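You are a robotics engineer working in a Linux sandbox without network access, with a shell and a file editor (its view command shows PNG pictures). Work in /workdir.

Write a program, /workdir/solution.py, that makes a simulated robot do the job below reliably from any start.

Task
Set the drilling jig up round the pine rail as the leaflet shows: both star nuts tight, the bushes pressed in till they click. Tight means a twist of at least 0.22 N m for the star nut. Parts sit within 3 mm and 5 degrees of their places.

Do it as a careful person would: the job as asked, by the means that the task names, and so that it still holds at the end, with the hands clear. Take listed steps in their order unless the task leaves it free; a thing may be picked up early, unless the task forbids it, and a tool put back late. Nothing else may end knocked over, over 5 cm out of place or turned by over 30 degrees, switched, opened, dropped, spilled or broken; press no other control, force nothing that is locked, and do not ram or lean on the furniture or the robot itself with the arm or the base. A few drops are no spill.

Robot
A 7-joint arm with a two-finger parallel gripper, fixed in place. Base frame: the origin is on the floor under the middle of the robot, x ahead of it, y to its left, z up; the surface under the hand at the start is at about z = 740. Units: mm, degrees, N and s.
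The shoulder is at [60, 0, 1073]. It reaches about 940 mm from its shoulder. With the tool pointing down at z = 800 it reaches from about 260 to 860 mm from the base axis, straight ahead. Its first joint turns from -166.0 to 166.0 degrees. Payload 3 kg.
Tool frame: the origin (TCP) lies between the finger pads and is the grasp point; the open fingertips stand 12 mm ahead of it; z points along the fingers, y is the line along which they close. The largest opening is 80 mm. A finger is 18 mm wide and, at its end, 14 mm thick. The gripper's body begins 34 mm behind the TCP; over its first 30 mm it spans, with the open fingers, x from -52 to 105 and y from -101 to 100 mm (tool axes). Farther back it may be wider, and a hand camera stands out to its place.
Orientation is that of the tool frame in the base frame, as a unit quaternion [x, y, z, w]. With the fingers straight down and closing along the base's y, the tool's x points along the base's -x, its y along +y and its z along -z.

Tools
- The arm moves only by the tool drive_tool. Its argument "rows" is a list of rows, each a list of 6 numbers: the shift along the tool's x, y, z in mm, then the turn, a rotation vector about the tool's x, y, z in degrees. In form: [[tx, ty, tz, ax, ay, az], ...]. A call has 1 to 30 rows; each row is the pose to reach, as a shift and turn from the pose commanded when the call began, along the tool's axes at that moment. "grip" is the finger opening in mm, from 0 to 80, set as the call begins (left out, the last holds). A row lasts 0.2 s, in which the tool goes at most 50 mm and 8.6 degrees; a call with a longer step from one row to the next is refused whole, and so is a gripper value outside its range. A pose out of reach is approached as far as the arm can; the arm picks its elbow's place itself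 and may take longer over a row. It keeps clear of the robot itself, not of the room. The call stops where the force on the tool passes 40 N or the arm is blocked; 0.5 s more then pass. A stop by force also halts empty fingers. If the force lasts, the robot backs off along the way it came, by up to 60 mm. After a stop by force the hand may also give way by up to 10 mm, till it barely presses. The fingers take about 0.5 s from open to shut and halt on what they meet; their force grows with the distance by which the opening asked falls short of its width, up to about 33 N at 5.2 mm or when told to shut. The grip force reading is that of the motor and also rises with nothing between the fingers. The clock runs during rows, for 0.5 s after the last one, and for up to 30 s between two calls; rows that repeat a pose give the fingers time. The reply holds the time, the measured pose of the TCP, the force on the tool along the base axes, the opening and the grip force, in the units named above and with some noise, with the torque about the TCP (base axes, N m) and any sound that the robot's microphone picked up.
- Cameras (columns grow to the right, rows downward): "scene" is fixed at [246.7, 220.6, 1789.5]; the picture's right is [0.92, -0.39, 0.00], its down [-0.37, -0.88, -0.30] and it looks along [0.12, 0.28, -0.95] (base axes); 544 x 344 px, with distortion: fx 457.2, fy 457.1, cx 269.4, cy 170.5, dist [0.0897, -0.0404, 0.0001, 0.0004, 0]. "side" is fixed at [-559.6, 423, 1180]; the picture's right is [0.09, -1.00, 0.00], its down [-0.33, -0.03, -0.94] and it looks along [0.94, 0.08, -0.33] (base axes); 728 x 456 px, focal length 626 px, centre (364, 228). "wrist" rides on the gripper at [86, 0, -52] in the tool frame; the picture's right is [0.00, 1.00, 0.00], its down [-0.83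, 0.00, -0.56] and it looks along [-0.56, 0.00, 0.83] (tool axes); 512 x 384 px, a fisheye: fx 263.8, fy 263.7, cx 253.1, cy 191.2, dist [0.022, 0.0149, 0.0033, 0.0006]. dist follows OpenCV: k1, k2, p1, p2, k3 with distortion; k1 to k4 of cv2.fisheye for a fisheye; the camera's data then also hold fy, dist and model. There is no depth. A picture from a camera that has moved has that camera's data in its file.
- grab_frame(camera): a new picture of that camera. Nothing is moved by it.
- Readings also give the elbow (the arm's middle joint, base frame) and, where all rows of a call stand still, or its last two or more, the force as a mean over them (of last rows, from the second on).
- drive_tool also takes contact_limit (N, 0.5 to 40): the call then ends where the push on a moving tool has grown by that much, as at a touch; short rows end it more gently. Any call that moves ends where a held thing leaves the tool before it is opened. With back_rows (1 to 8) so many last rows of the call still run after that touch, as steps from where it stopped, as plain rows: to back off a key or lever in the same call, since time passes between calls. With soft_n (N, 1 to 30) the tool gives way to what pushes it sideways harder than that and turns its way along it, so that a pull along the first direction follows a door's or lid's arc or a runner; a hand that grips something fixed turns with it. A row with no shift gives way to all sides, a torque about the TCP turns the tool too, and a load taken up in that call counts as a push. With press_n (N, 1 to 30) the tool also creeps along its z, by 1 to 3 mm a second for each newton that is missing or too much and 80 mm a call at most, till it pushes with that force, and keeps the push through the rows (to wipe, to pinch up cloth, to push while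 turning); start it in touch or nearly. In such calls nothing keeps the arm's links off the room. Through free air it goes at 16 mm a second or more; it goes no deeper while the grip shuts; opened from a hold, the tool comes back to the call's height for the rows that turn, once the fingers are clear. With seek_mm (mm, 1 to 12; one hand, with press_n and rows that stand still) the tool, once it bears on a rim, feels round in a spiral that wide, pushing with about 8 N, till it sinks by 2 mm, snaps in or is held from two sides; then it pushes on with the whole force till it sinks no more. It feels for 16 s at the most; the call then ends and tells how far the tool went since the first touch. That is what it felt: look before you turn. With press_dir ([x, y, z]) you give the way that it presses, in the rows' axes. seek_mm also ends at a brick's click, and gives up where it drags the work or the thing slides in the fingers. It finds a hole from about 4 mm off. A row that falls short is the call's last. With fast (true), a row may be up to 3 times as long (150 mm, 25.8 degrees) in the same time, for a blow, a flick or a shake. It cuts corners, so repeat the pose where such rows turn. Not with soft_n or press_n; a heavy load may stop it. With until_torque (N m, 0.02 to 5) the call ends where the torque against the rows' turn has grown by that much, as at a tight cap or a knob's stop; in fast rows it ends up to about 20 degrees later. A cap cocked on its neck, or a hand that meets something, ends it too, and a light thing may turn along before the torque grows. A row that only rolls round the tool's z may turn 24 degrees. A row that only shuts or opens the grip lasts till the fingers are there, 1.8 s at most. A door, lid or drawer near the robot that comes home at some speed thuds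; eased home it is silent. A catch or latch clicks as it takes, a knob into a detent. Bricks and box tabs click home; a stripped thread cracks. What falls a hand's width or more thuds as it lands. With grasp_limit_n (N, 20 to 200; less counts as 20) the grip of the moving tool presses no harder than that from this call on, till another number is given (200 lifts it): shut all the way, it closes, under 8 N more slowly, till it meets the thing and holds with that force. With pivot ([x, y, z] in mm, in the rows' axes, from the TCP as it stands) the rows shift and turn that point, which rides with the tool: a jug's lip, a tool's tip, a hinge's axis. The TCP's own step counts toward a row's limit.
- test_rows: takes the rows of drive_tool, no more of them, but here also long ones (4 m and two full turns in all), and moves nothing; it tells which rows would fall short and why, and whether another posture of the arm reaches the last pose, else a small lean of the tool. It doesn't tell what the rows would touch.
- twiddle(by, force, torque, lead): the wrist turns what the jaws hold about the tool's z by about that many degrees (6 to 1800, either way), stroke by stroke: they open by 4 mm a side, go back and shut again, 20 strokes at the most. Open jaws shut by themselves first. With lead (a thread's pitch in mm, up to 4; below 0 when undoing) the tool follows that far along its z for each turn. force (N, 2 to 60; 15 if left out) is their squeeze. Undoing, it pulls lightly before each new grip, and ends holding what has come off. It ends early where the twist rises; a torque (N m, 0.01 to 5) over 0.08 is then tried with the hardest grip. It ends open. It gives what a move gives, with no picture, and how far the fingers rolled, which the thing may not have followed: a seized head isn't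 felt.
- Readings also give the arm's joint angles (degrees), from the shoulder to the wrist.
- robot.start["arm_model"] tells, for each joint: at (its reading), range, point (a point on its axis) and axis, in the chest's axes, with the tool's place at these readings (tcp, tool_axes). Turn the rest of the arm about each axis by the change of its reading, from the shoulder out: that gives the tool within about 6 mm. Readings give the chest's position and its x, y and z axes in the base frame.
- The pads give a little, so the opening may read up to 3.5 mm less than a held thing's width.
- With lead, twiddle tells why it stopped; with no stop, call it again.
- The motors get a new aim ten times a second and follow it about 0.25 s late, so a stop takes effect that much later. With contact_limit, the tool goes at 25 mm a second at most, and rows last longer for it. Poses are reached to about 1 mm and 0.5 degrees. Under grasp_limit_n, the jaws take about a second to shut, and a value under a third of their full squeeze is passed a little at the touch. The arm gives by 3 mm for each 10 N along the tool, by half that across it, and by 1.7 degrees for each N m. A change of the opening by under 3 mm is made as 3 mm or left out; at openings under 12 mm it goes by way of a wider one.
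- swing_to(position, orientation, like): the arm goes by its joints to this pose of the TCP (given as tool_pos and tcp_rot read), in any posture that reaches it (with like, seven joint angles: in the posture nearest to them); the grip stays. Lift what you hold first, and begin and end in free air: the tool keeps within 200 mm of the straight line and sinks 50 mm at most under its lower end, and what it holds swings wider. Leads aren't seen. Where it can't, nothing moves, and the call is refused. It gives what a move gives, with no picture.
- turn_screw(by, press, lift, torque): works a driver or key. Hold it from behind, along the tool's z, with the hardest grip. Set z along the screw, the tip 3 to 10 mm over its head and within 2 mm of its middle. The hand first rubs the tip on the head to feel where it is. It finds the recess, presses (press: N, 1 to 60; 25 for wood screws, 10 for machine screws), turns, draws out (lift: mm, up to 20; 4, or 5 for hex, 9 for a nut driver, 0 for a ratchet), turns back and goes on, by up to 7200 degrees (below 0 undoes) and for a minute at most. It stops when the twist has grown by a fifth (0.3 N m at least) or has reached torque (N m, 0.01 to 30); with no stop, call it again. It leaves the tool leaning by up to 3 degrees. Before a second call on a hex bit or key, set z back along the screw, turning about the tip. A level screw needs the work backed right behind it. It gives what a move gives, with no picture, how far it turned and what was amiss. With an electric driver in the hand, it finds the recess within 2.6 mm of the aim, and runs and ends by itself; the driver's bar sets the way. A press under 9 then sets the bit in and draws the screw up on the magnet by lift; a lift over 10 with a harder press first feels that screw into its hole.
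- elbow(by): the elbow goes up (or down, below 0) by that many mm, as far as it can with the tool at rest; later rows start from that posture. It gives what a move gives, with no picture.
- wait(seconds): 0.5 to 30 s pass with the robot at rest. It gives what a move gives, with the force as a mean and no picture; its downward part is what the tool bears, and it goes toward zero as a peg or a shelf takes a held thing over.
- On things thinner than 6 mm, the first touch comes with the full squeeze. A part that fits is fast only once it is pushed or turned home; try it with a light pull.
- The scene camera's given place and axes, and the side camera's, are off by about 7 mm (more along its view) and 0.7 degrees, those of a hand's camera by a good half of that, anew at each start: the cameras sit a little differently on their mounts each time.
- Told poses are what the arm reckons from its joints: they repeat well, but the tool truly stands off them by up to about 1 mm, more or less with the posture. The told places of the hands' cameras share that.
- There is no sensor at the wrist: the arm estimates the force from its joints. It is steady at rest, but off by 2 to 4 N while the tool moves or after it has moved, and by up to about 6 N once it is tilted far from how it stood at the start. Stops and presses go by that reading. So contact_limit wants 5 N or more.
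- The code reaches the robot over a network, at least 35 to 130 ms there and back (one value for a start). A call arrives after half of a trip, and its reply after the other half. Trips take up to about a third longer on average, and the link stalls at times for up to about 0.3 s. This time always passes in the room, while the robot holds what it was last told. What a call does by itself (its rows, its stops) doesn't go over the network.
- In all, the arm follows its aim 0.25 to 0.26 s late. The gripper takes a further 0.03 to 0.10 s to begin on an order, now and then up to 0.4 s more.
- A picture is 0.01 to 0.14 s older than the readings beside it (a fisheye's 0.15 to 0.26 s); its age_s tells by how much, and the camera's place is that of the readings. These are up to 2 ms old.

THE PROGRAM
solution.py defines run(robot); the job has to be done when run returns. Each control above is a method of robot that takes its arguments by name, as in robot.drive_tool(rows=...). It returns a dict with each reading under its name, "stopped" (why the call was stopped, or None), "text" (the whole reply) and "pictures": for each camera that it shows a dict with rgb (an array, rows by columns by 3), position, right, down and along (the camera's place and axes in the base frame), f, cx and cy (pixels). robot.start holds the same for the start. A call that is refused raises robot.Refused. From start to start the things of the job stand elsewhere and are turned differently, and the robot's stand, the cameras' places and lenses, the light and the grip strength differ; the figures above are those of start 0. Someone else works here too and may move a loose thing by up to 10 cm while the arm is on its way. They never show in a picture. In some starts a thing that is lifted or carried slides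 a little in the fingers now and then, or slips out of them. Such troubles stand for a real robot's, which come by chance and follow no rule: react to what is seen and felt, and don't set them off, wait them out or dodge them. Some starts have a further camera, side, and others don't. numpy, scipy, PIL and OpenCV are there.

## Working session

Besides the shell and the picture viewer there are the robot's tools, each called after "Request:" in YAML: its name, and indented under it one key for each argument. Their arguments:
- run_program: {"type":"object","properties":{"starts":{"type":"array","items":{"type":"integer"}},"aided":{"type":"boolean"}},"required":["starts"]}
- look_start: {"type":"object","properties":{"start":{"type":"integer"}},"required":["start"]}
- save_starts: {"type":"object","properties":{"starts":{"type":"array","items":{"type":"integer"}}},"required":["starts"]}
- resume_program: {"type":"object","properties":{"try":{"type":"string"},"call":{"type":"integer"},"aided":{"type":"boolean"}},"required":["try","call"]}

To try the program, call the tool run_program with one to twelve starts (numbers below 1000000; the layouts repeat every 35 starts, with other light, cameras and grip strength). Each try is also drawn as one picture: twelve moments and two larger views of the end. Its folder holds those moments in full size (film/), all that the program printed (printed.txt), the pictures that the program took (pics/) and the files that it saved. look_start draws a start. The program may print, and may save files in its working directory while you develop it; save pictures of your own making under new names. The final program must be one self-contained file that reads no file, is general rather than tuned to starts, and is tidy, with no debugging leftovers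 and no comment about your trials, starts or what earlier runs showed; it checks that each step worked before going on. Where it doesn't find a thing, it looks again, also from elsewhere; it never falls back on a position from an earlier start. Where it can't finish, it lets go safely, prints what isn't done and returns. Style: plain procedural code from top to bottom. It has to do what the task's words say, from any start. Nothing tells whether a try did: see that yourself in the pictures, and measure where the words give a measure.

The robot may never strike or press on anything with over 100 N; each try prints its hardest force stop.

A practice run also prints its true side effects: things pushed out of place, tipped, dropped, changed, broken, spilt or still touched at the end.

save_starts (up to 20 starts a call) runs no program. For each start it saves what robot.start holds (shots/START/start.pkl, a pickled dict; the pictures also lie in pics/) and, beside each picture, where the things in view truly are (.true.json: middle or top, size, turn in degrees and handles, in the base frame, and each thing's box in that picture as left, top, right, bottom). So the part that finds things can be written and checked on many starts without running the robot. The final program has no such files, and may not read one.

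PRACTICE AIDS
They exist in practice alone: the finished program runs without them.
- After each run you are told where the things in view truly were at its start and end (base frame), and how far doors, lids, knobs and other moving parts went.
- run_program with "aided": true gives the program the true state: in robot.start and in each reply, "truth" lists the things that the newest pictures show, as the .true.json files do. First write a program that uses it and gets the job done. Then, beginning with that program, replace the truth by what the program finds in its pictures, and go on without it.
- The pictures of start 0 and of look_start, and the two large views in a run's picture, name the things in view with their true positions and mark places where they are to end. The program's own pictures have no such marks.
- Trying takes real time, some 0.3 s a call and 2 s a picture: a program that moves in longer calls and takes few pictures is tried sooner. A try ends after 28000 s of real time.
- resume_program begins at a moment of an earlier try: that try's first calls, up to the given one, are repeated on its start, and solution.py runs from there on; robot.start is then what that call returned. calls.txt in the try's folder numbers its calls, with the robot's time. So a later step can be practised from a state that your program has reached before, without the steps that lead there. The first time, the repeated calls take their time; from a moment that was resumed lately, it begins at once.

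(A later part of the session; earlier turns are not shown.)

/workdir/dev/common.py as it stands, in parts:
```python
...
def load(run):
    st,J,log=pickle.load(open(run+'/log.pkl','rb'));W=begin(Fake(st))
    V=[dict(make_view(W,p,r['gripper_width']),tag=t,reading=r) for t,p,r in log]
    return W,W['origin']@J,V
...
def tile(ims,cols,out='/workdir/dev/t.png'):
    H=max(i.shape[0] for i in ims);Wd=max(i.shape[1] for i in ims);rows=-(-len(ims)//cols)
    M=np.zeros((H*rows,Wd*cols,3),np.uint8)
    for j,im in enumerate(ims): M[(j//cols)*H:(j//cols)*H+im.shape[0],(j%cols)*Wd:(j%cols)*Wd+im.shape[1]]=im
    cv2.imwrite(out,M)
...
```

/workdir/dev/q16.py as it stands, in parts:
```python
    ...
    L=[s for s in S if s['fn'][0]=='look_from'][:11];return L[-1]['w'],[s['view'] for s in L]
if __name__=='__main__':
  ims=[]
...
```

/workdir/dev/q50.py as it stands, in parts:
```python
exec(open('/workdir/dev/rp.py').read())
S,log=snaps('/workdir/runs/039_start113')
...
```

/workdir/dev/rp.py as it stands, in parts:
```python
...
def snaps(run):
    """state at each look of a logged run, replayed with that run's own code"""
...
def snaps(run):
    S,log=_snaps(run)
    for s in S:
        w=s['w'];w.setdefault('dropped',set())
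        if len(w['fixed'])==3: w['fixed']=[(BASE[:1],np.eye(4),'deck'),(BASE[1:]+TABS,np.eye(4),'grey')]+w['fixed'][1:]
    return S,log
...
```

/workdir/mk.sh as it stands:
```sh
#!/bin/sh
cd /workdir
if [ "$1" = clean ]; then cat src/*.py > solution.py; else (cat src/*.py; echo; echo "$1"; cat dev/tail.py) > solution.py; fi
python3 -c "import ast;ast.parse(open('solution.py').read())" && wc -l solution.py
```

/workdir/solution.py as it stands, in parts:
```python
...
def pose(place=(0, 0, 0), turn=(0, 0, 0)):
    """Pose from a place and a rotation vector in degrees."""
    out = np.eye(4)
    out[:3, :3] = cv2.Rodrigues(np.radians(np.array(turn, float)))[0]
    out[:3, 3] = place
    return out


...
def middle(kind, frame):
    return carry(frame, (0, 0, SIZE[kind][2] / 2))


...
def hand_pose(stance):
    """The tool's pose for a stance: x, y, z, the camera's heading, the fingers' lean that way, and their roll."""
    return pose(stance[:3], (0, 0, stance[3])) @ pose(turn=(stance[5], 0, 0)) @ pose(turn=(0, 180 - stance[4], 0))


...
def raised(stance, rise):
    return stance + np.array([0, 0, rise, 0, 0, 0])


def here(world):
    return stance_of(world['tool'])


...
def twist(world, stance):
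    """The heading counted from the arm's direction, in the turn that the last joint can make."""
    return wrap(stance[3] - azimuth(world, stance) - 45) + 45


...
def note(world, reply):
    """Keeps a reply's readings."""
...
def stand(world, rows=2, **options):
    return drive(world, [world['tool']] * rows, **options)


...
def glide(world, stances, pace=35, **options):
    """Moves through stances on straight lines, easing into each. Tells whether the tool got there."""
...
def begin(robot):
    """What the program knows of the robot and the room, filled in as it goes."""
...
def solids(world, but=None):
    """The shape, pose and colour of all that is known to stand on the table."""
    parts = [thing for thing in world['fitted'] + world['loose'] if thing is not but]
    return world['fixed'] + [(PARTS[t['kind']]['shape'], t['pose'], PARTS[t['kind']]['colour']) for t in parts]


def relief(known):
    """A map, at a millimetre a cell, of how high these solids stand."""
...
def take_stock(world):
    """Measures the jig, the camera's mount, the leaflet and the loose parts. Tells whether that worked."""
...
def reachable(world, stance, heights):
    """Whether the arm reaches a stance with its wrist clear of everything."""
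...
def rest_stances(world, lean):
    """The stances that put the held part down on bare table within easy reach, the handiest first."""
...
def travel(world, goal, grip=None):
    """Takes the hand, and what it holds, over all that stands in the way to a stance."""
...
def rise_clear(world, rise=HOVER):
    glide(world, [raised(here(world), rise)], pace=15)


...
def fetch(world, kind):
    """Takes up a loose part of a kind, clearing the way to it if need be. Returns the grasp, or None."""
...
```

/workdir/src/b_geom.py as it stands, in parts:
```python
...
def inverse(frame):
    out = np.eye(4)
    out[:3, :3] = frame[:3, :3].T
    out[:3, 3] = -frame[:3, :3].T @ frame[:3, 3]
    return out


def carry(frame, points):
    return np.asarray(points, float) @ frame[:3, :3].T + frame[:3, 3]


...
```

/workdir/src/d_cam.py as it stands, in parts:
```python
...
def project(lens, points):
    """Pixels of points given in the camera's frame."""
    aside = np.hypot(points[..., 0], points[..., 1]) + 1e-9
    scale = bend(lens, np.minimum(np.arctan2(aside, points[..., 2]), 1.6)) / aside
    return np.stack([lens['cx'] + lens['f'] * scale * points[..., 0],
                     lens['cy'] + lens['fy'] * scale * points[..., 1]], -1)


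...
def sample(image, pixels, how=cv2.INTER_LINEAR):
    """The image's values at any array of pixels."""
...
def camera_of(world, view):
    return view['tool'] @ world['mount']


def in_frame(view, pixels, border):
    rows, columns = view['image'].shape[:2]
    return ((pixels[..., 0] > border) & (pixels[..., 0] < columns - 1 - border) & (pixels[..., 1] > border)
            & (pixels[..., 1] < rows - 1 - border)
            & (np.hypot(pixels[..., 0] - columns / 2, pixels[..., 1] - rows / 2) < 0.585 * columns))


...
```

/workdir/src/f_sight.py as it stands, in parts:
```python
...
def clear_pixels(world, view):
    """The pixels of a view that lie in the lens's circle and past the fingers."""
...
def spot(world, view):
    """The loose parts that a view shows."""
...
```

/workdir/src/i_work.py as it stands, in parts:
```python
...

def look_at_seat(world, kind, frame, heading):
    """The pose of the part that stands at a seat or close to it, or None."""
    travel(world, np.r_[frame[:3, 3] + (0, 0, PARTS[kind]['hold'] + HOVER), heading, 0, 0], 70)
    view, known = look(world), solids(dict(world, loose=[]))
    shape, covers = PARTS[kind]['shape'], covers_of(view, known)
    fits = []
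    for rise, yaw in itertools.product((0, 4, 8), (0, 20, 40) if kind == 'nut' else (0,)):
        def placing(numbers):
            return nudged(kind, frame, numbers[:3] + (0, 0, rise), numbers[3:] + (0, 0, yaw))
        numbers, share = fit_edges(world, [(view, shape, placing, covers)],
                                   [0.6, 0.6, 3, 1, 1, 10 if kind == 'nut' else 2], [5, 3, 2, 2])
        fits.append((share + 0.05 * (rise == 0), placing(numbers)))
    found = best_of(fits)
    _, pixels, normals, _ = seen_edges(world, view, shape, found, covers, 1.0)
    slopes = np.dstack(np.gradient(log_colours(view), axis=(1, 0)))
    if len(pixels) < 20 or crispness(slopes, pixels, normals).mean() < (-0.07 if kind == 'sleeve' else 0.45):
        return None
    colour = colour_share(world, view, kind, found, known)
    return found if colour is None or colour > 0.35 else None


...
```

View /workdir/dev/t.png

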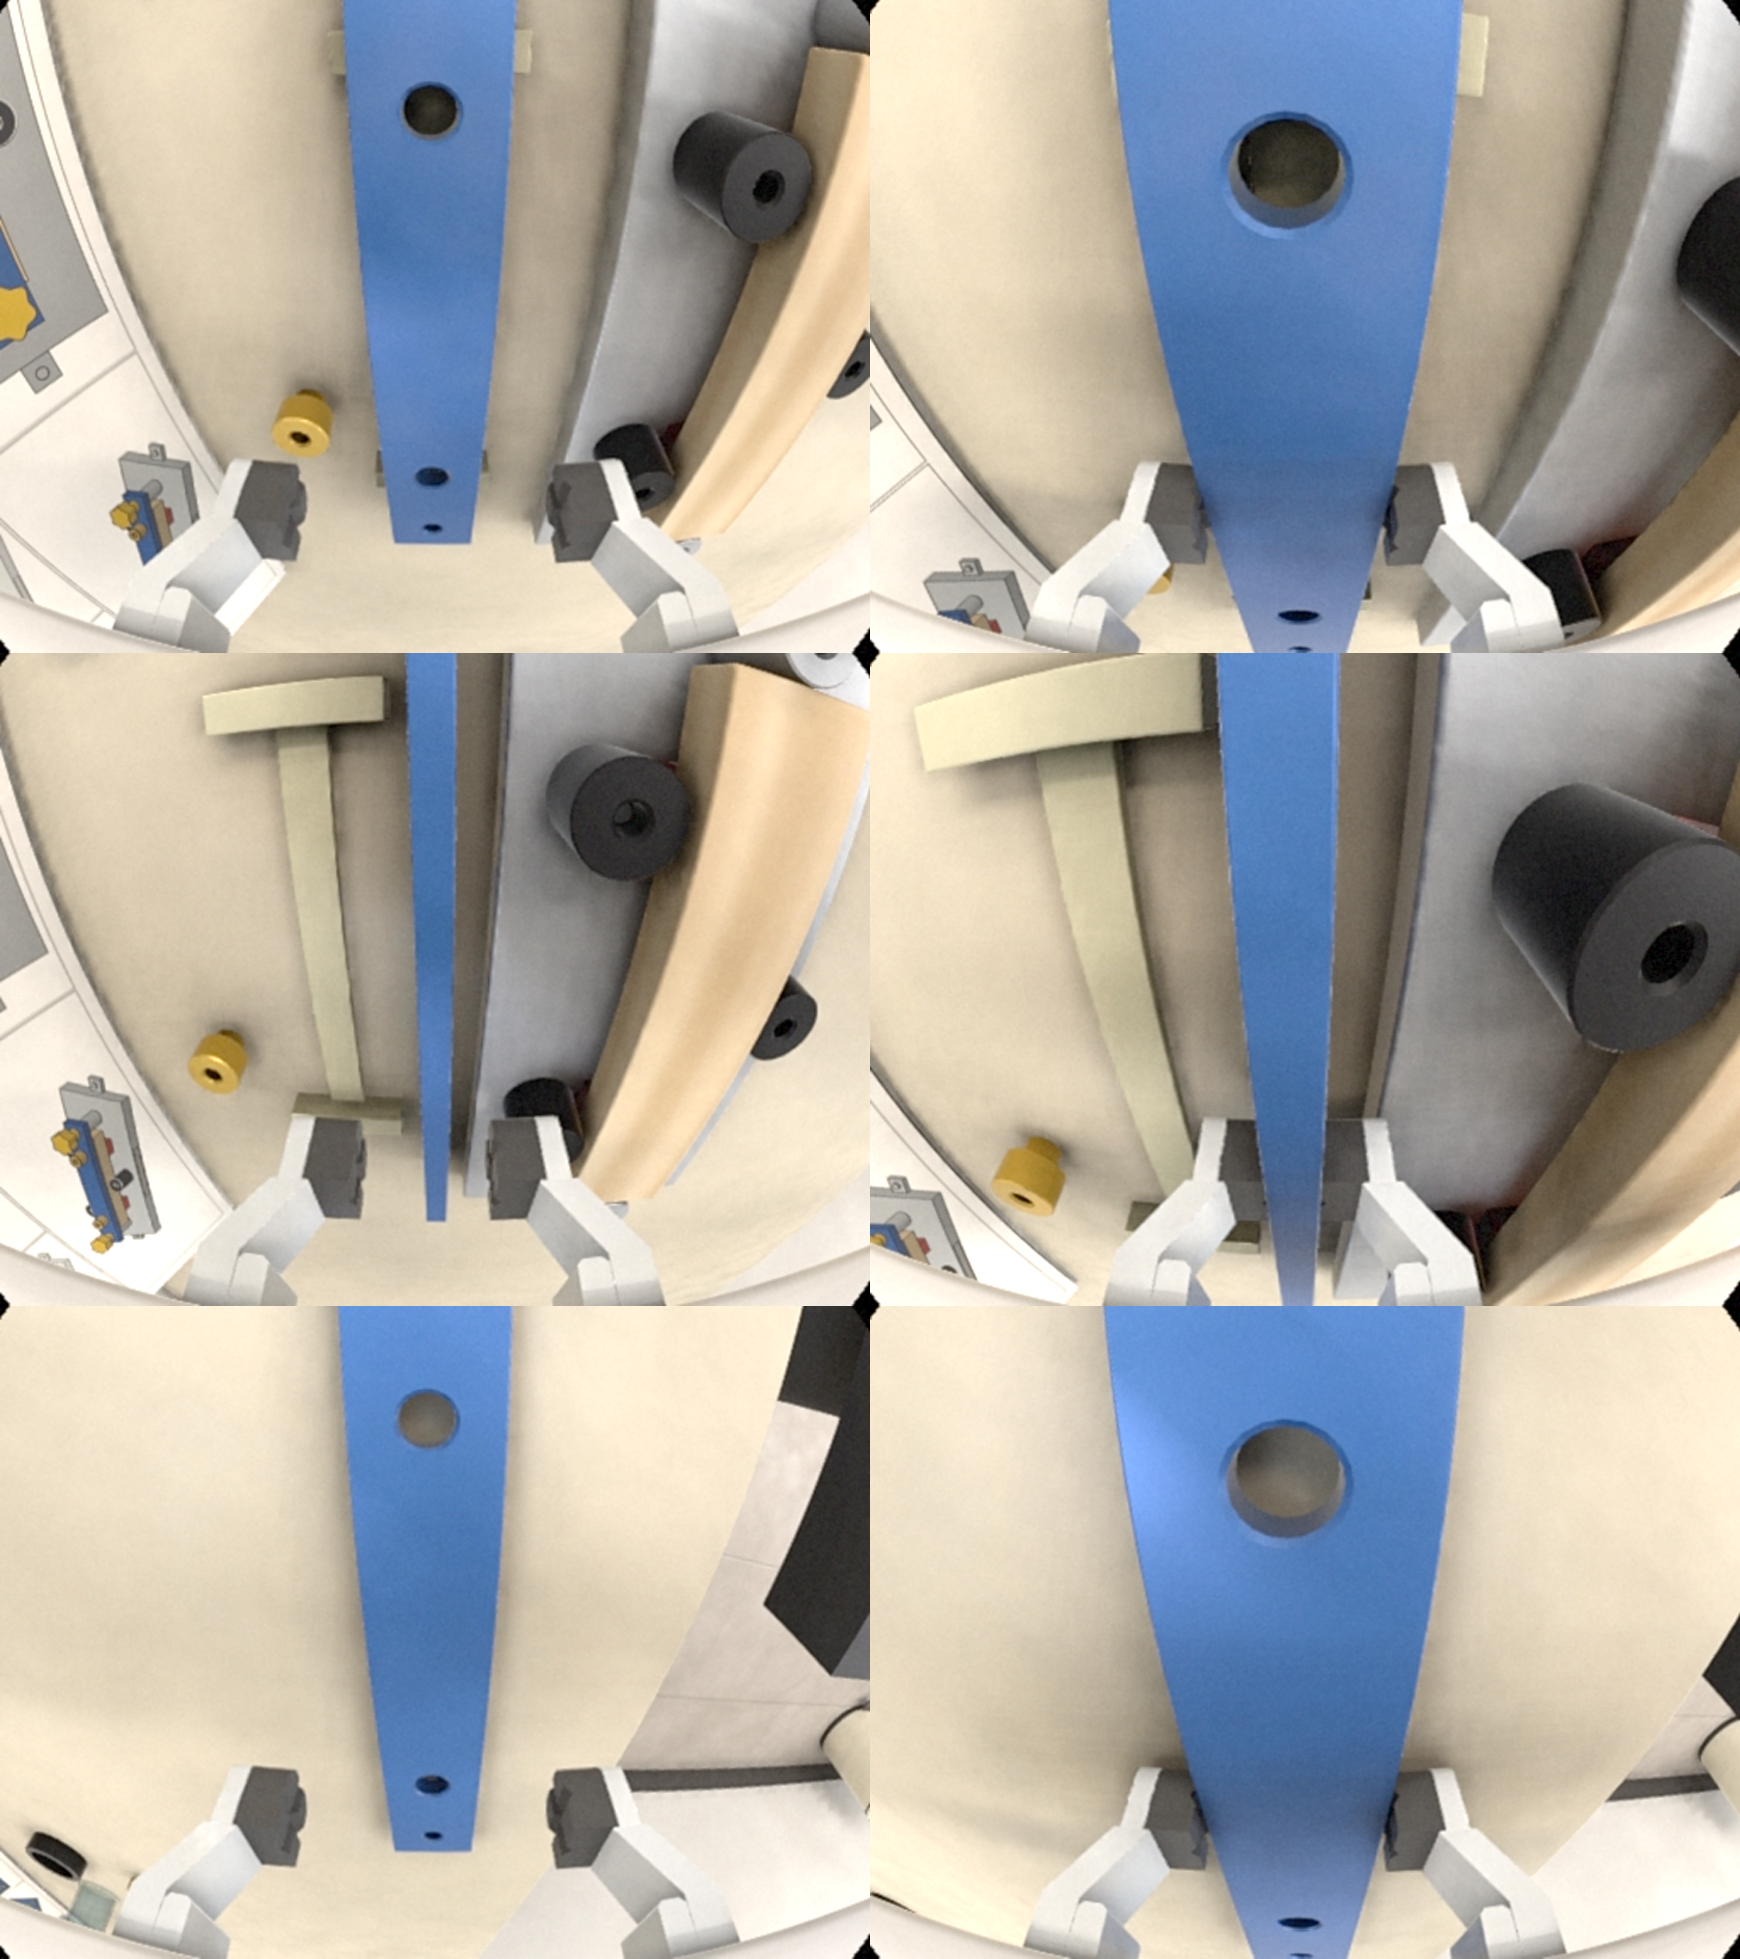

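```bash
cd /workdir && for r in runs/038_start10[0-5] runs/039_start11[2-6]; do echo $r; grep -A4 "pick_up: bush.*direct=True" $r/trace.txt | grep -E "insert|seated|sank" | cut -c1-110 | head -6; done; grep -l "plate has slipped" runs/*/printed.txt; grep -l "did not click" runs/*/printed.txt
```

```text
runs/038_start100
[272]   drive_tool stopped in row 2: it sank and bears again, or is held from two sides; the commanded pose i 
[272 783s] insert: True off [-0.4, 1.0, -0.8, 0.0, 0.2, -0.4]
[276 788s] seated: bush True [-0.4, 1.0, 2.2] tilt 0.9
[301]   drive_tool stopped in row 2: it sank and bears again, or is held from two sides; the commanded pose i 
[301 826s] insert: True off [-0.6, 1.0, -1.1, -0.3, 0.2, 0.0]
[305 831s] seated: bush True [0.1, -0.1, 0.8] tilt 0.5
runs/038_start101
[267]   drive_tool stopped in row 2: it sank and bears again, or is held from two sides; the commanded pose i 
[267 777s] insert: True off [-1.5, 0.1, -0.2, 0.2, -0.3, -0.5]
[271 781s] seated: bush True [-0.6, -0.6, 2.1] tilt 0.6
[295]   drive_tool stopped in row 2: it sank and bears again, or is held from two sides; the commanded pose i 
[295 820s] insert: True off [-0.5, 0.0, 0.0, 0.2, -0.2, 0.9]
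[299 824s] seated: bush True [0.1, -0.3, 0.9] tilt 0.6
runs/038_start102
[263]   drive_tool stopped in row 2: it sank and bears again, or is held from two sides; the commanded pose i 
[263 758s] insert: True off [-1.3, 0.1, -0.1, -0.1, 0.0, 0.1]
[267 762s] seated: bush True [-0.5, -0.4, 1.6] tilt 0.8
[290 797s] insert: True off [-0.8, 0.4, 0.0, -0.1, -0.2, 0.1]
[294 801s] seated: bush True [-0.2, 0.7, 1.3] tilt 0.8
runs/038_start103
[265]   drive_tool stopped in row 2: it sank and bears again, or is held from two sides; the commanded pose i 
[265 758s] insert: True off [-0.7, -0.3, -0.3, 0.3, -0.1, 0.1]
[269 763s] seated: bush True [-0.3, 0.4, 1.1] tilt 0.8
[294]   drive_tool stopped in row 2: it sank and bears again, or is held from two sides; the commanded pose i 
[294 800s] insert: True off [-0.0, -1.1, 0.2, 0.2, -0.0, -0.0]
[298 805s] seated: bush True [0.2, -1.3, 0.3] tilt 0.2
runs/038_start104
[265]   drive_tool stopped in row 2: it sank and bears again, or is held from two sides; the commanded pose i 
[265 782s] insert: True off [-0.1, -0.3, 0.2, -0.2, 0.2, -0.1]
[269 787s] seated: bush True [-0.3, -0.7, 0.6] tilt 0.8
[293]   drive_tool stopped in row 2: it sank and bears again, or is held from two sides; the commanded pose i 
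[293 823s] insert: True off [0.6, -0.2, -0.1, 0.2, 0.4, -0.4]
[297 827s] seated: bush True [0.3, -0.5, 1.1] tilt 0.2
runs/038_start105
[395]   drive_tool stopped in row 2: it sank and bears again, or is held from two sides; the commanded pose i 
[395 1066s] insert: True off [0.6, -2.0, 0.1, 0.0, 0.1, -0.3]
[399 1070s] seated: bush True [0.3, -0.8, 1.0] tilt 0.9
[424]   drive_tool stopped in row 2: it sank and bears again, or is held from two sides; the commanded pose i 
[424 1108s] insert: True off [1.0, 0.3, 0.2, 0.4, 0.1, 0.3]
[428 1113s] seated: bush True [0.3, 0.4, 1.1] tilt 0.1
runs/039_start112
[267]   drive_tool stopped in row 2: it sank and bears again, or is held from two sides; the commanded pose i 
[267 798s] insert: True off [0.2, 0.5, 0.1, 0.2, 0.4, 0.1]
[271 803s] seated: bush True [-0.4, -0.2, 1.6] tilt 0.7
[296]   drive_tool stopped in row 2: it sank and bears again, or is held from two sides; the commanded pose i 
[296 847s] insert: True off [0.3, -0.1, 1.0, 0.3, -0.4, 0.7]
[300 852s] seated: bush True [0.1, -0.1, 1.5] tilt 0.9
runs/039_start113
[325]   drive_tool stopped in row 2: it sank and bears again, or is held from two sides; the commanded pose i 
[325 863s] insert: True off [-0.9, -0.3, -1.4, -0.1, 0.0, -0.0]
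[329 868s] seated: bush True [0.1, 0.2, 0.5] tilt 0.7
[373]   drive_tool stopped in row 2: it sank and bears again, or is held from two sides; the commanded pose i 
[373 922s] insert: True off [-0.4, -0.6, -1.1, -0.3, -0.0, -0.0]
[377 926s] seated: bush True [0.3, -0.1, 0.1] tilt 0.9
runs/039_start114
[275]   drive_tool stopped in row 2: it sank and bears again, or is held from two sides; the commanded pose i 
[275 797s] insert: True off [0.1, -1.1, -0.1, 0.2, 0.6, -0.2]
[279 801s] seated: bush True [0.2, 0.0, 0.9] tilt 0.9
[304]   drive_tool stopped in row 2: it sank and bears again, or is held from two sides; the commanded pose i 
[304 837s] insert: True off [0.1, -0.3, 0.3, 0.0, 0.1, 0.1]
[308 841s] seated: bush True [0.4, -0.4, 0.7] tilt 0.6
runs/039_start115
[293]   drive_tool stopped in row 2: it sank and bears again, or is held from two sides; the commanded pose i 
[293 762s] insert: True off [-0.1, -0.0, -0.3, -0.0, 0.0, -0.3]
[297 767s] seated: bush True [0.1, 0.4, 0.7] tilt 0.5
[323]   drive_tool stopped in row 2: it sank and bears again, or is held from two sides; the commanded pose i 
[323 806s] insert: True off [0.8, -0.8, -0.5, -0.2, 0.1, 0.3]
[327 811s] seated: bush True [0.2, -0.3, 1.2] tilt 0.3
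runs/039_start116
[268]   drive_tool stopped in row 2: it sank and bears again, or is held from two sides; the commanded pose i 
[268 755s] insert: True off [-0.4, 0.4, -0.1, 0.2, 0.1, 0.2]
[272 760s] seated: bush True [-0.2, -0.3, 1.3] tilt 0.7
[298]   drive_tool stopped in row 2: it sank and bears again, or is held from two sides; the commanded pose i 
[298 799s] insert: True off [-0.3, -0.1, -0.2, -0.1, 0.4, 0.4]
[302 804s] seated: bush True [0.3, 0.1, 0.8] tilt 0.2
runs/025_start23/printed.txt
runs/026_start23/printed.txt
runs/033_start39/printed.txt
runs/033_start59/printed.txt
runs/033_start61/printed.txt
runs/034_start40/printed.txt
runs/034_start41/printed.txt
runs/034_start42/printed.txt
runs/034_start44/printed.txt
runs/034_start46/printed.txt
runs/036_start46/printed.txt
runs/036_start47/printed.txt
runs/036_start51/printed.txt
runs/036_start53/printed.txt
runs/037_start48/printed.txt
runs/039_start113/printed.txt
runs/039_start113/printed.txt
```

```bash
cd /workdir && cat > dev/q51.py <<'E'
import pickle,sys,numpy as np
for run in sys.argv[1:]:
    start,log=pickle.load(open(f'/workdir/runs/{run}/replay.pkl','rb'))
    print(run)
    for i,(n,k,r) in enumerate(log):
        if 'gripper_width' in r and (38.5<r['gripper_width']<41 ) and 150<i<215: print(i+1,n,r['tool_pos'],r['ft_force'],r['torque'],r['gripper_width'],r['gripper_force'],(r['stopped'] or '')[:40])
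E
python3 dev/q51.py 039_start113 039_start112; python3 - <<'E'
import json
d=json.load(open('/workdir/shots/8/pics/000_scene.true.json'))
for t in d['things']:
    if 'plate' in t['name'] or 'bush' in t['name']: print(t)
E
```

```text
039_start113
170 drive_tool [705.9, -45.4, 767.7] [-2.0, -0.8, 2.5] [0.41, -0.2, 0.08] 39.8 38.0 
172 drive_tool [705.7, -44.9, 797.4] [0.7, -0.7, -3.1] [0.12, -0.05, 0.06] 39.8 38.2 
205 drive_tool [351.5, 216.9, 753.3] [0.7, 0.2, 1.3] [0.11, 0.02, 0.01] 39.8 38.0 
207 drive_tool [351.0, 216.6, 783.2] [1.0, 0.0, -2.8] [0.1, -0.04, 0.06] 39.8 38.1 
208 drive_tool [583.9, -44.3, 831.6] [-0.4, 1.9, -1.2] [-0.12, -0.17, 0.07] 39.8 38.5 
210 drive_tool [582.0, -44.9, 827.2] [1.5, 0.1, -1.2] [0.16, -0.03, 0.18] 39.8 38.1 
211 drive_tool [582.3, -45.1, 801.1] [0.9, 0.4, -0.3] [0.21, 0.15, 0.23] 39.8 38.0 
039_start112
154 drive_tool [458.3, 609.3, 768.5] [1.1, 0.1, 0.6] [-0.1, 0.3, -0.09] 39.7 31.4 
156 drive_tool [458.7, 608.9, 798.1] [0.8, -0.9, -2.9] [0.0, 0.23, -0.15] 39.7 32.5 
157 drive_tool [369.7, 523.0, 834.0] [0.8, -0.2, -2.5] [0.04, 0.25, -0.02] 39.7 32.4 
159 drive_tool [371.3, 522.6, 828.1] [0.2, -1.1, -2.2] [0.08, 0.12, -0.12] 39.7 32.0 
160 drive_tool [371.7, 522.9, 802.3] [-1.3, -0.5, 1.0] [-0.26, -0.02, -0.11] 39.7 32.0 
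{'name': 'drill plate', 'centre': [705.0, -45.0, 759.0], 'size': [260.0, 40.0, 10.0], 'yaw': -90.0, 'tilt': 0, 'foot_top_z': [754.0, 764.0], 'box': [216, 109, 287, 190]}
{'name': 'drill bush', 'centre': [757.0, 3.0, 751.0], 'size': [24.0, 24.0, 23.0], 'yaw': -10.0, 'tilt': 0, 'foot_top_z': [740.0, 763.0], 'box': [221, 146, 231, 156]}
{'name': 'drill bush', 'centre': [779.0, -186.0, 751.0], 'size': [24.0, 24.0, 23.0], 'yaw': 11.0, 'tilt': 0, 'foot_top_z': [740.0, 763.0], 'box': [258, 92, 266, 102]}
```

```bash
cd /workdir && cat > dev/flip1.py <<'E'

def _run(robot):
    world = begin(robot)
    take_stock(world)
    grasp = fetch(world, 'plate')
    END, R = 112.0, 242.0
    heights = relief(solids(world))
    for stance in rest_stances(world, 0):
        c = middle('plate', hand_pose(stance) @ world['held']['pose'])
        d = pose(turn=(0, 0, stance[3]))[:2, 0]
        def at(along, z, lean): return np.r_[c[:2] + along * d, 13.5 + z, stance[3], lean, 0]
        ts = np.radians(np.arange(0, 91, 15))
        up = [at(130 - R * np.cos(t), R * np.sin(t), 0) for t in ts]
        swing = [at(130, R + 40, 0), at(0, R + 40, 50), at(-130, R + 40, -25)]
        down = [at(-130 + R * np.sin(t), R * np.cos(t), min(0, -25 + max(0, np.degrees(t) - 60))) for t in ts]
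        if all(reachable(world, s, heights) for s in up + swing + down): break
    else: print('none'); return
    print(stance.round(0), twist(world, stance))
    def rep(tag):
        r = note(world, robot.wait(seconds=0.5)); t = robot.grab_frame(camera='scene')
        print(tag, here(world).round(0), r['ft_force'], r['torque'], r['gripper_width'], r['gripper_force'], [(x['centre'], x['tilt']) for x in t.get('truth', []) if 'plate' in x['name']])
    travel(world, raised(stance, 35)); glide(world, [raised(stance, -0.5)], pace=4, contact_limit=6)
    world['held'] = None
    stand(world, 3, grip=52); glide(world, up[:1], pace=15); stand(world, 7, grip=0, **({'grasp_limit_n': 20} if int(abs(robot.start['tool_pos'][1]) * 10) % 2 else {})); rep('grip')
    for name, part in (('up', up[1:4]), ('up', up[4:]), ('s', swing[:1]), ('s', swing[1:2]), ('s', swing[2:]), ('d', down[:3]), ('d', down[3:5]), ('d', down[5:])):
        ok = glide(world, part, pace=20); print(ok, world['reading']['stopped']); rep(name)
    stand(world, 3, grip=56); rise_clear(world, 100); rep('end')
E
(cat src/*.py; cat dev/tail.py; cat dev/flip1.py) > solution.py
```

```text
(no output)
```

Request:
run_program:
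  starts: [0,1,3]
  aided: true

```text
start 0: the program ran to its end; ended at 127 s after 69 calls; force stops 0; side effects: none; picture: runs/040_start0/film.png
truly, at the start (base frame, mm): rest pad middle [172.0, 558.0, 746.0], turned 138.0 degrees; rest pad middle [136.0, 705.0, 746.0], turned 49.0 degrees; round locating stop middle [606.0, 226.0, 753.0], turned -100.0 degrees; round locating stop middle [597.0, 438.0, 753.0], turned 110.0 degrees; round locating stop middle [292.0, 797.0, 753.0], turned 25.0 degrees; pine rail blank middle [53.0, 672.0, 750.0], turned 140.0 degrees; spacer sleeve middle [276.0, 700.0, 756.0], turned -157.0 degrees; spacer sleeve middle [277.0, 415.0, 756.0], turned 74.0 degrees; drill plate middle [460.0, 608.0, 759.0], turned -45.0 degrees; drill bush middle [676.0, 417.0, 751.0], turned -89.0 degrees; drill bush middle [537.0, 197.0, 751.0], turned 174.0 degrees; star nut middle [256.0, 328.0, 754.0], turned 178.0 degrees; star nut middle [421.0, 293.0, 754.0], turned 24.0 degrees
truly, at the end (base frame, mm): rest pad middle [172.0, 558.0, 746.0], turned 138.0 degrees; rest pad middle [136.0, 705.0, 746.0], turned 49.0 degrees; round locating stop middle [606.0, 226.0, 753.0], turned -100.0 degrees; round locating stop middle [597.0, 438.0, 753.0], turned 110.0 degrees; round locating stop middle [292.0, 797.0, 753.0], turned 25.0 degrees; pine rail blank middle [53.0, 672.0, 750.0], turned 140.0 degrees; spacer sleeve middle [276.0, 700.0, 756.0], turned -157.0 degrees; spacer sleeve middle [277.0, 415.0, 756.0], turned 74.0 degrees; drill plate middle [-26.0, 605.0, 745.0], turned 129.0 degrees; drill bush middle [676.0, 417.0, 751.0], turned -89.0 degrees; drill bush middle [537.0, 197.0, 751.0],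 turned 174.0 degrees; star nut middle [256.0, 328.0, 754.0], turned 178.0 degrees; star nut middle [421.0, 293.0, 754.0], turned 24.0 degrees; thumb nut middle [-27.0, 885.0, 747.0], turned -45.0 degrees; baffle disc middle [-84.0, 942.0, 745.0], turned -45.0 degrees; lock ring middle [42.0, 944.0, 748.0], turned -45.0 degrees
[-360. -220.   14.  174.    0.    0.] 30.0
grip [-248. -233.   14. -186.    0.    0.] [0.3, 1.2, 1.0] [-0.32, -0.52, 0.01] 39.8 33.4 [([-38.0, 619.0, 745.0], 0)]
True None
up [-318. -225.  184. -186.    0.    0.] [0.7, -0.3, -3.2] [-0.01, -0.33, -0.04] 39.8 32.4 [([-74.0, 664.0, 863.0], 27)]
True None
up [-489. -206.  254. -186.   -0.   -0.] [0.8, 0.3, -2.6] [-0.3, -0.33, 0.05] 39.8 32.9 [([-181.0, 795.0, 929.0], 29)]
True None
s [-488. -206.  296. -186.   -0.   -0.] [0.5, 1.1, -3.7] [-0.38, -0.31, -0.01] 39.8 32.9 [([-180.0, 793.0, 967.0], 31)]
True None
s [-359. -221.  295. -186.   50.   -0.] [1.7, 4.4, -4.1] [-0.39, -0.35, 0.33] 39.8 32.6 [([-94.0, 688.0, 947.0], 41)]
True None
s [-230. -234.  296. -186.  -25.    0.] [-0.4, -0.5, -1.0] [0.2, 0.17, 0.01] 39.8 32.5 [([89.0, 462.0, 932.0], 121)]
True None
d [-351. -221.  223. -186.  -25.    0.] [1.5, -0.5, -1.5] [0.33, 0.27, 0.0] 39.8 32.9 [([10.0, 558.0, 857.0], 119)]
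True None
d [-437. -212.  135. -186.  -25.   -0.] [0.4, 0.0, 0.4] [0.05, 0.02, 0.09] 39.8 32.5 [([-16.0, 592.0, 812.0], 148)]
True None
d [-471. -207.   14. -186.   -0.   -0.] [0.3, 0.9, -1.6] [-0.25, -0.13, 0.15] 39.8 32.9 [([-26.0, 605.0, 749.0], 178)]
end [-471. -207.  113. -186.    0.   -0.] [-0.1, 1.1, -1.2] [-0.03, -0.25, -0.04] 55.7 0.0 [([-26.0, 605.0, 745.0], 180)]

start 1: the program ran to its end; ended at 128 s after 69 calls; force stops 0; side effects: none; picture: runs/040_start1/film.png
truly, at the start (base frame, mm): rest pad middle [168.0, 794.0, 746.0], turned -16.0 degrees; rest pad middle [104.0, 737.0, 746.0], turned -25.0 degrees; round locating stop middle [492.0, 510.0, 753.0], turned -111.0 degrees; round locating stop middle [680.0, 471.0, 753.0], turned 152.0 degrees; round locating stop middle [237.0, 853.0, 753.0], turned -52.0 degrees; pine rail blank middle [35.0, 580.0, 750.0], turned -2.0 degrees; spacer sleeve middle [208.0, 536.0, 756.0], turned 13.0 degrees; spacer sleeve middle [67.0, 834.0, 756.0], turned 55.0 degrees; drill plate middle [389.0, 679.0, 759.0], turned -45.0 degrees; drill bush middle [585.0, 393.0, 751.0], turned 9.0 degrees; drill bush middle [577.0, 461.0, 751.0], turned 60.0 degrees; star nut middle [495.0, 666.0, 754.0], turned 63.0 degrees; star nut middle [371.0, 390.0, 754.0], turned -117.0 degrees
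truly, at the end (base frame, mm): rest pad middle [168.0, 794.0, 746.0], turned -16.0 degrees; rest pad middle [104.0, 737.0, 746.0], turned -25.0 degrees; round locating stop middle [492.0, 510.0, 753.0], turned -111.0 degrees; round locating stop middle [680.0, 471.0, 753.0], turned 152.0 degrees; round locating stop middle [237.0, 853.0, 753.0], turned -52.0 degrees; pine rail blank middle [35.0, 580.0, 750.0], turned -2.0 degrees; spacer sleeve middle [208.0, 536.0, 756.0], turned 13.0 degrees; spacer sleeve middle [67.0, 834.0, 756.0], turned 55.0 degrees; drill plate middle [426.0, 243.0, 745.0], turned 33.0 degrees; drill bush middle [585.0, 393.0, 751.0], turned 9.0 degrees; drill bush middle [577.0, 461.0, 751.0], turned 60.0 degrees; star nut middle [495.0, 666.0, 754.0], turned 63.0 degrees; star nut middle [371.0, 390.0, 754.0], turned -117.0 degrees
[ 340. -140.   14.   78.    0.    0.] 0.0
grip [ 318. -252.   13.   79.    0.    0.] [2.5, -0.8, 2.4] [0.12, 0.41, 0.08] 40.0 19.4 [([443.0, 253.0, 745.0], 0)]
True None
up [ 331. -182.  185.   78.    0.    0.] [-0.7, -0.2, -2.3] [-0.03, 0.06, -0.18] 39.8 21.1 [([473.0, 272.0, 835.0], 45)]
True None
up [366. -15. 255.  78.   0.   0.] [0.0, -1.1, -2.1] [-0.03, 0.12, -0.06] 39.8 21.6 [([579.0, 342.0, 877.0], 70)]
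True None
s [366. -14. 295.  78.  -0.   0.] [1.0, -0.8, -3.9] [0.15, 0.28, -0.08] 39.8 21.8 [([578.0, 342.0, 916.0], 71)]
True None
s [ 340. -141.  296.   78.   50.   -0.] [0.8, 0.4, -2.1] [0.04, 0.07, -0.02] 39.8 21.5 [([467.0, 270.0, 910.0], 75)]
True None
s [ 314. -269.  295.   78.  -25.   -0.] [0.1, -0.4, -2.7] [0.18, 0.08, -0.08] 39.8 21.3 [([296.0, 155.0, 916.0], 107)]
True None
d [ 338. -150.  224.   78.  -25.    0.] [3.0, -0.8, 3.0] [0.28, 0.29, -0.11] 39.8 20.9 [([376.0, 209.0, 856.0], 119)]
True None
d [356. -63. 134.  78. -25.   0.] [1.4, -0.2, -0.1] [0.03, 0.25, -0.1] 39.8 21.5 [([413.0, 234.0, 811.0], 149)]
True None
d [362. -32.  13.  78.   0.  -0.] [1.3, 1.1, -1.4] [-0.15, 0.1, 0.1] 39.8 20.8 [([426.0, 243.0, 748.0], 179)]
end [363. -32. 113.  78.   0.  -0.] [0.6, -0.2, -0.3] [0.11, 0.18, -0.09] 55.9 0.0 [([426.0, 243.0, 745.0], 180)]

start 3: the program ran to its end; ended at 135 s after 70 calls; force stops 0; side effects: none; picture: runs/040_start3/film.png
truly, at the start (base frame, mm): rest pad middle [540.0, 546.0, 746.0], turned -130.0 degrees; rest pad middle [407.0, 569.0, 746.0], turned 10.0 degrees; round locating stop middle [806.0, 2.0, 753.0], turned 178.0 degrees; round locating stop middle [733.0, -17.0, 753.0], turned 18.0 degrees; round locating stop middle [490.0, 628.0, 753.0], turned -153.0 degrees; pine rail blank middle [246.0, 381.0, 750.0], turned -177.0 degrees; spacer sleeve middle [622.0, 519.0, 756.0], turned 138.0 degrees; spacer sleeve middle [556.0, 597.0, 756.0], turned 73.0 degrees; drill plate middle [672.0, 396.0, 759.0], turned -45.0 degrees; drill bush middle [594.0, 69.0, 751.0], turned -11.0 degrees; drill bush middle [711.0, 119.0, 751.0], turned -27.0 degrees; star nut middle [768.0, 254.0, 754.0],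 turned -154.0 degrees; star nut middle [888.0, 285.0, 754.0], turned 31.0 degrees
truly, at the end (base frame, mm): rest pad middle [540.0, 546.0, 746.0], turned -131.0 degrees; rest pad middle [407.0, 569.0, 746.0], turned 10.0 degrees; round locating stop middle [806.0, 2.0, 753.0], turned 178.0 degrees; round locating stop middle [733.0, -17.0, 753.0], turned 18.0 degrees; round locating stop middle [490.0, 628.0, 753.0], turned -153.0 degrees; pine rail blank middle [246.0, 381.0, 750.0], turned -177.0 degrees; spacer sleeve middle [622.0, 519.0, 756.0], turned 138.0 degrees; spacer sleeve middle [556.0, 597.0, 756.0], turned 73.0 degrees; drill plate middle [552.0, 465.0, 754.0], turned -46.0 degrees; drill bush middle [594.0, 69.0, 751.0], turned -11.0 degrees; drill bush middle [711.0, 119.0, 751.0], turned -27.0 degrees; star nut middle [768.0, 254.0, 754.0], turned -154.0 degrees; star nut middle [888.0, 285.0, 754.0], turned 31.0 degrees; thumb nut middle [185.0, 673.0, 747.0], turned -45.0 degrees; lock ring middle [254.0, 732.0, 748.0], turned -45.0 degrees; filter bowl middle [192.0, 793.0, 791.0], turned -45.0 degrees
[-340.  -20.   14.  168.    0.    0.] 60.0
grip [-230.  -43.   14. -192.    0.    0.] [-0.5, -0.4, 0.0] [0.23, 0.05, -0.15] 0.0 22.9 [([552.0, 465.0, 754.0], 151)]
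True None
up [-300.  -29.  185. -191.    0.   -0.] [-0.8, -0.4, 0.6] [0.23, -0.14, -0.11] 0.0 22.5 [([552.0, 465.0, 754.0], 151)]
True None
up [-467.    7.  256. -192.    0.   -0.] [0.3, 0.1, 0.1] [0.21, -0.17, -0.07] 0.0 22.8 [([552.0, 465.0, 754.0], 151)]
True None
s [-467.    6.  296. -192.    0.   -0.] [0.0, 0.2, -0.2] [-0.02, -0.02, -0.19] 0.0 22.8 [([552.0, 465.0, 754.0], 151)]
True None
s [-340.  -19.  296. -191.   50.   -0.] [-0.8, 1.2, -2.1] [0.43, -0.01, -0.24] 0.0 23.1 [([552.0, 465.0, 754.0], 151)]
True None
s [-212.  -46.  296. -192.  -25.    0.] [-1.8, 1.6, 2.0] [-0.13, 0.2, -0.05] 0.0 23.1 [([552.0, 465.0, 754.0], 151)]
True None
d [-332.  -23.  223. -191.  -25.    0.] [-0.4, 0.2, 1.0] [0.02, 0.07, -0.07] 0.0 22.9 [([552.0, 465.0, 754.0], 151)]
True None
d [-418.   -3.  134. -192.  -25.   -0.] [-0.8, 1.1, 1.0] [-0.03, -0.05, 0.02] 0.0 23.5 [([552.0, 465.0, 754.0], 151)]
True None
d [-449.    3.   13. -192.   -0.    0.] [-0.3, -0.1, 1.4] [0.14, -0.04, 0.04] 0.0 23.0 [([552.0, 465.0, 754.0], 151)]
end [-449.    3.  114. -192.    0.   -0.] [-1.3, 0.7, -0.8] [-0.02, -0.23, -0.19] 56.2 0.0 [([552.0, 465.0, 754.0], 151)]
```

```bash
cd /workdir && ./mk.sh && cat > dev/q52.py <<'E'
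exec(open('/workdir/dev/rp.py').read())
def face(w,view,frame,cell=0.5):
    x,y=np.meshgrid(np.arange(-130,130,cell),np.arange(-20,20,cell))
    P=carry(frame,np.dstack([x,y,np.full(x.shape,10.)]))
    px=project(w['lens'],carry(inverse(camera_of(w,view)),P))
    ok=in_frame(view,px,3)&(sample(clear_pixels(w,view).astype(np.uint8),px,cv2.INTER_NEAREST)>0)&(np.abs(y)<17.5)&(np.abs(x)<127)
    for hx,r in((70,10.5),(113,8)): ok&=np.hypot(np.abs(x)-hx,y)>r
    im=np.log(sample(view['image'],px)[...,1:].sum(2)+4)
    def bl(s): return cv2.GaussianBlur(im*ok,(0,0),s/cell)/(cv2.GaussianBlur(ok*1.,(0,0),s/cell)+1e-6)
    return (bl(0.8)-bl(8))*ok,ok
if __name__=='__main__':
  ims=[]
  for run in ['039_start113','039_start112','039_start114','039_start115']:
    S,log=snaps('/workdir/runs/'+run)
    for j,s in enumerate(S):
        if s['seat'] and s['seat'][0]=='plate' and s['fn'][0] in('pick_up','look_at_seat'):
            w=s['w']
            if s['fn'][0]=='pick_up':
                t=[t for t in spot(w,s['view']) if t['kind']=='plate']
                if not t or abs(t[0]['pose'][2,2])<.9: continue
                F=t[0]['pose']
            else:
                if run=='039_start113' and s['i']<200: continue
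                F=pose((0,0,48),(0,0,180))
            if F[:3,0]@s['view']['tool'][:3,0]<0: F=F@pose(turn=(0,0,180))
            f,ok=face(w,s['view'],F)
            im=cv2.cvtColor(np.clip(128+f*4000,0,255).astype(np.uint8)*ok.astype(np.uint8),cv2.COLOR_GRAY2BGR)
            im=cv2.resize(im,None,fx=2,fy=2);cv2.putText(im,f"{run} {s['i']} {s['fn'][0]}",(5,15),0,.5,(0,0,255));ims.append(im)
  tile(ims,1)
E
python3 dev/q52.py
```

```text
1884 solution.pyTraceback (most recent call last):
  File "/workdir/dev/q52.py", line 19, in <module>
    t=[t for t in spot(w,s['view']) if t['kind']=='plate']
                  ~~~~^^^^^^^^^^^^^
  File "<string>", line 881, in spot
  File "<string>", line 807, in explain
  File "<string>", line 775, in refine
IndexError: list index out of range
```

View /workdir/dev/t.png

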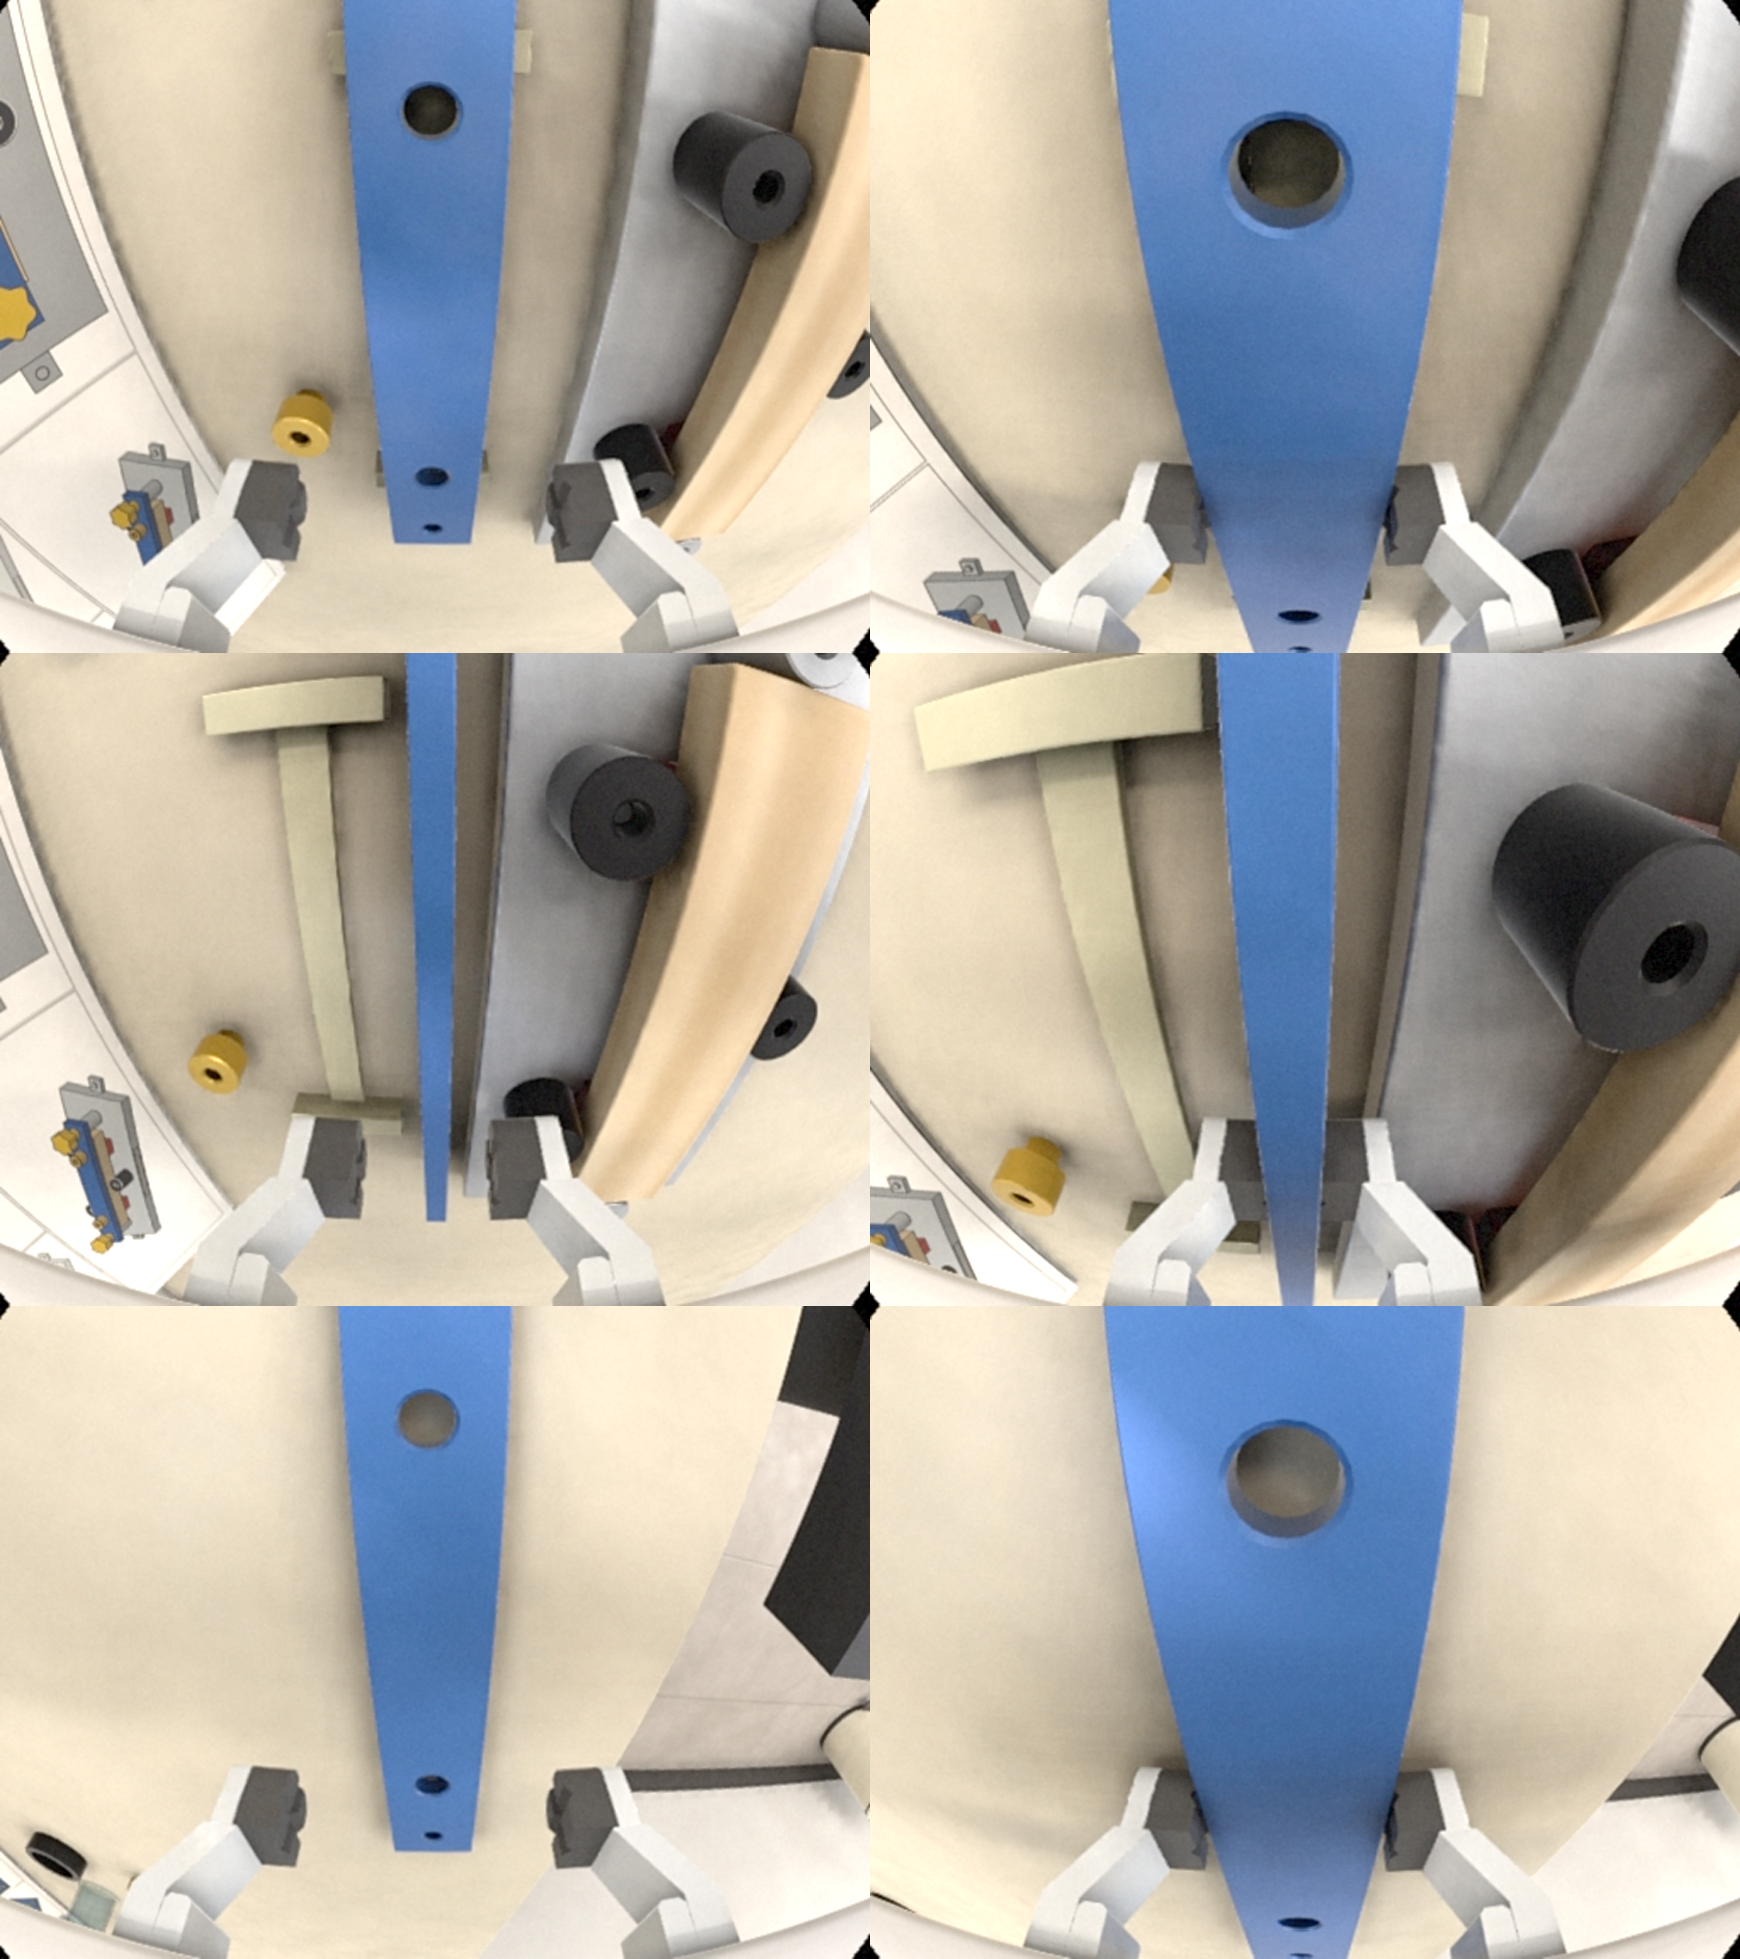

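```bash
cd /workdir && sed -i "s/            w=s\['w'\]$/            w=s['w'];w['dropped']=set()/" dev/q52.py && python3 dev/q52.py
```

```text
(no output)
```

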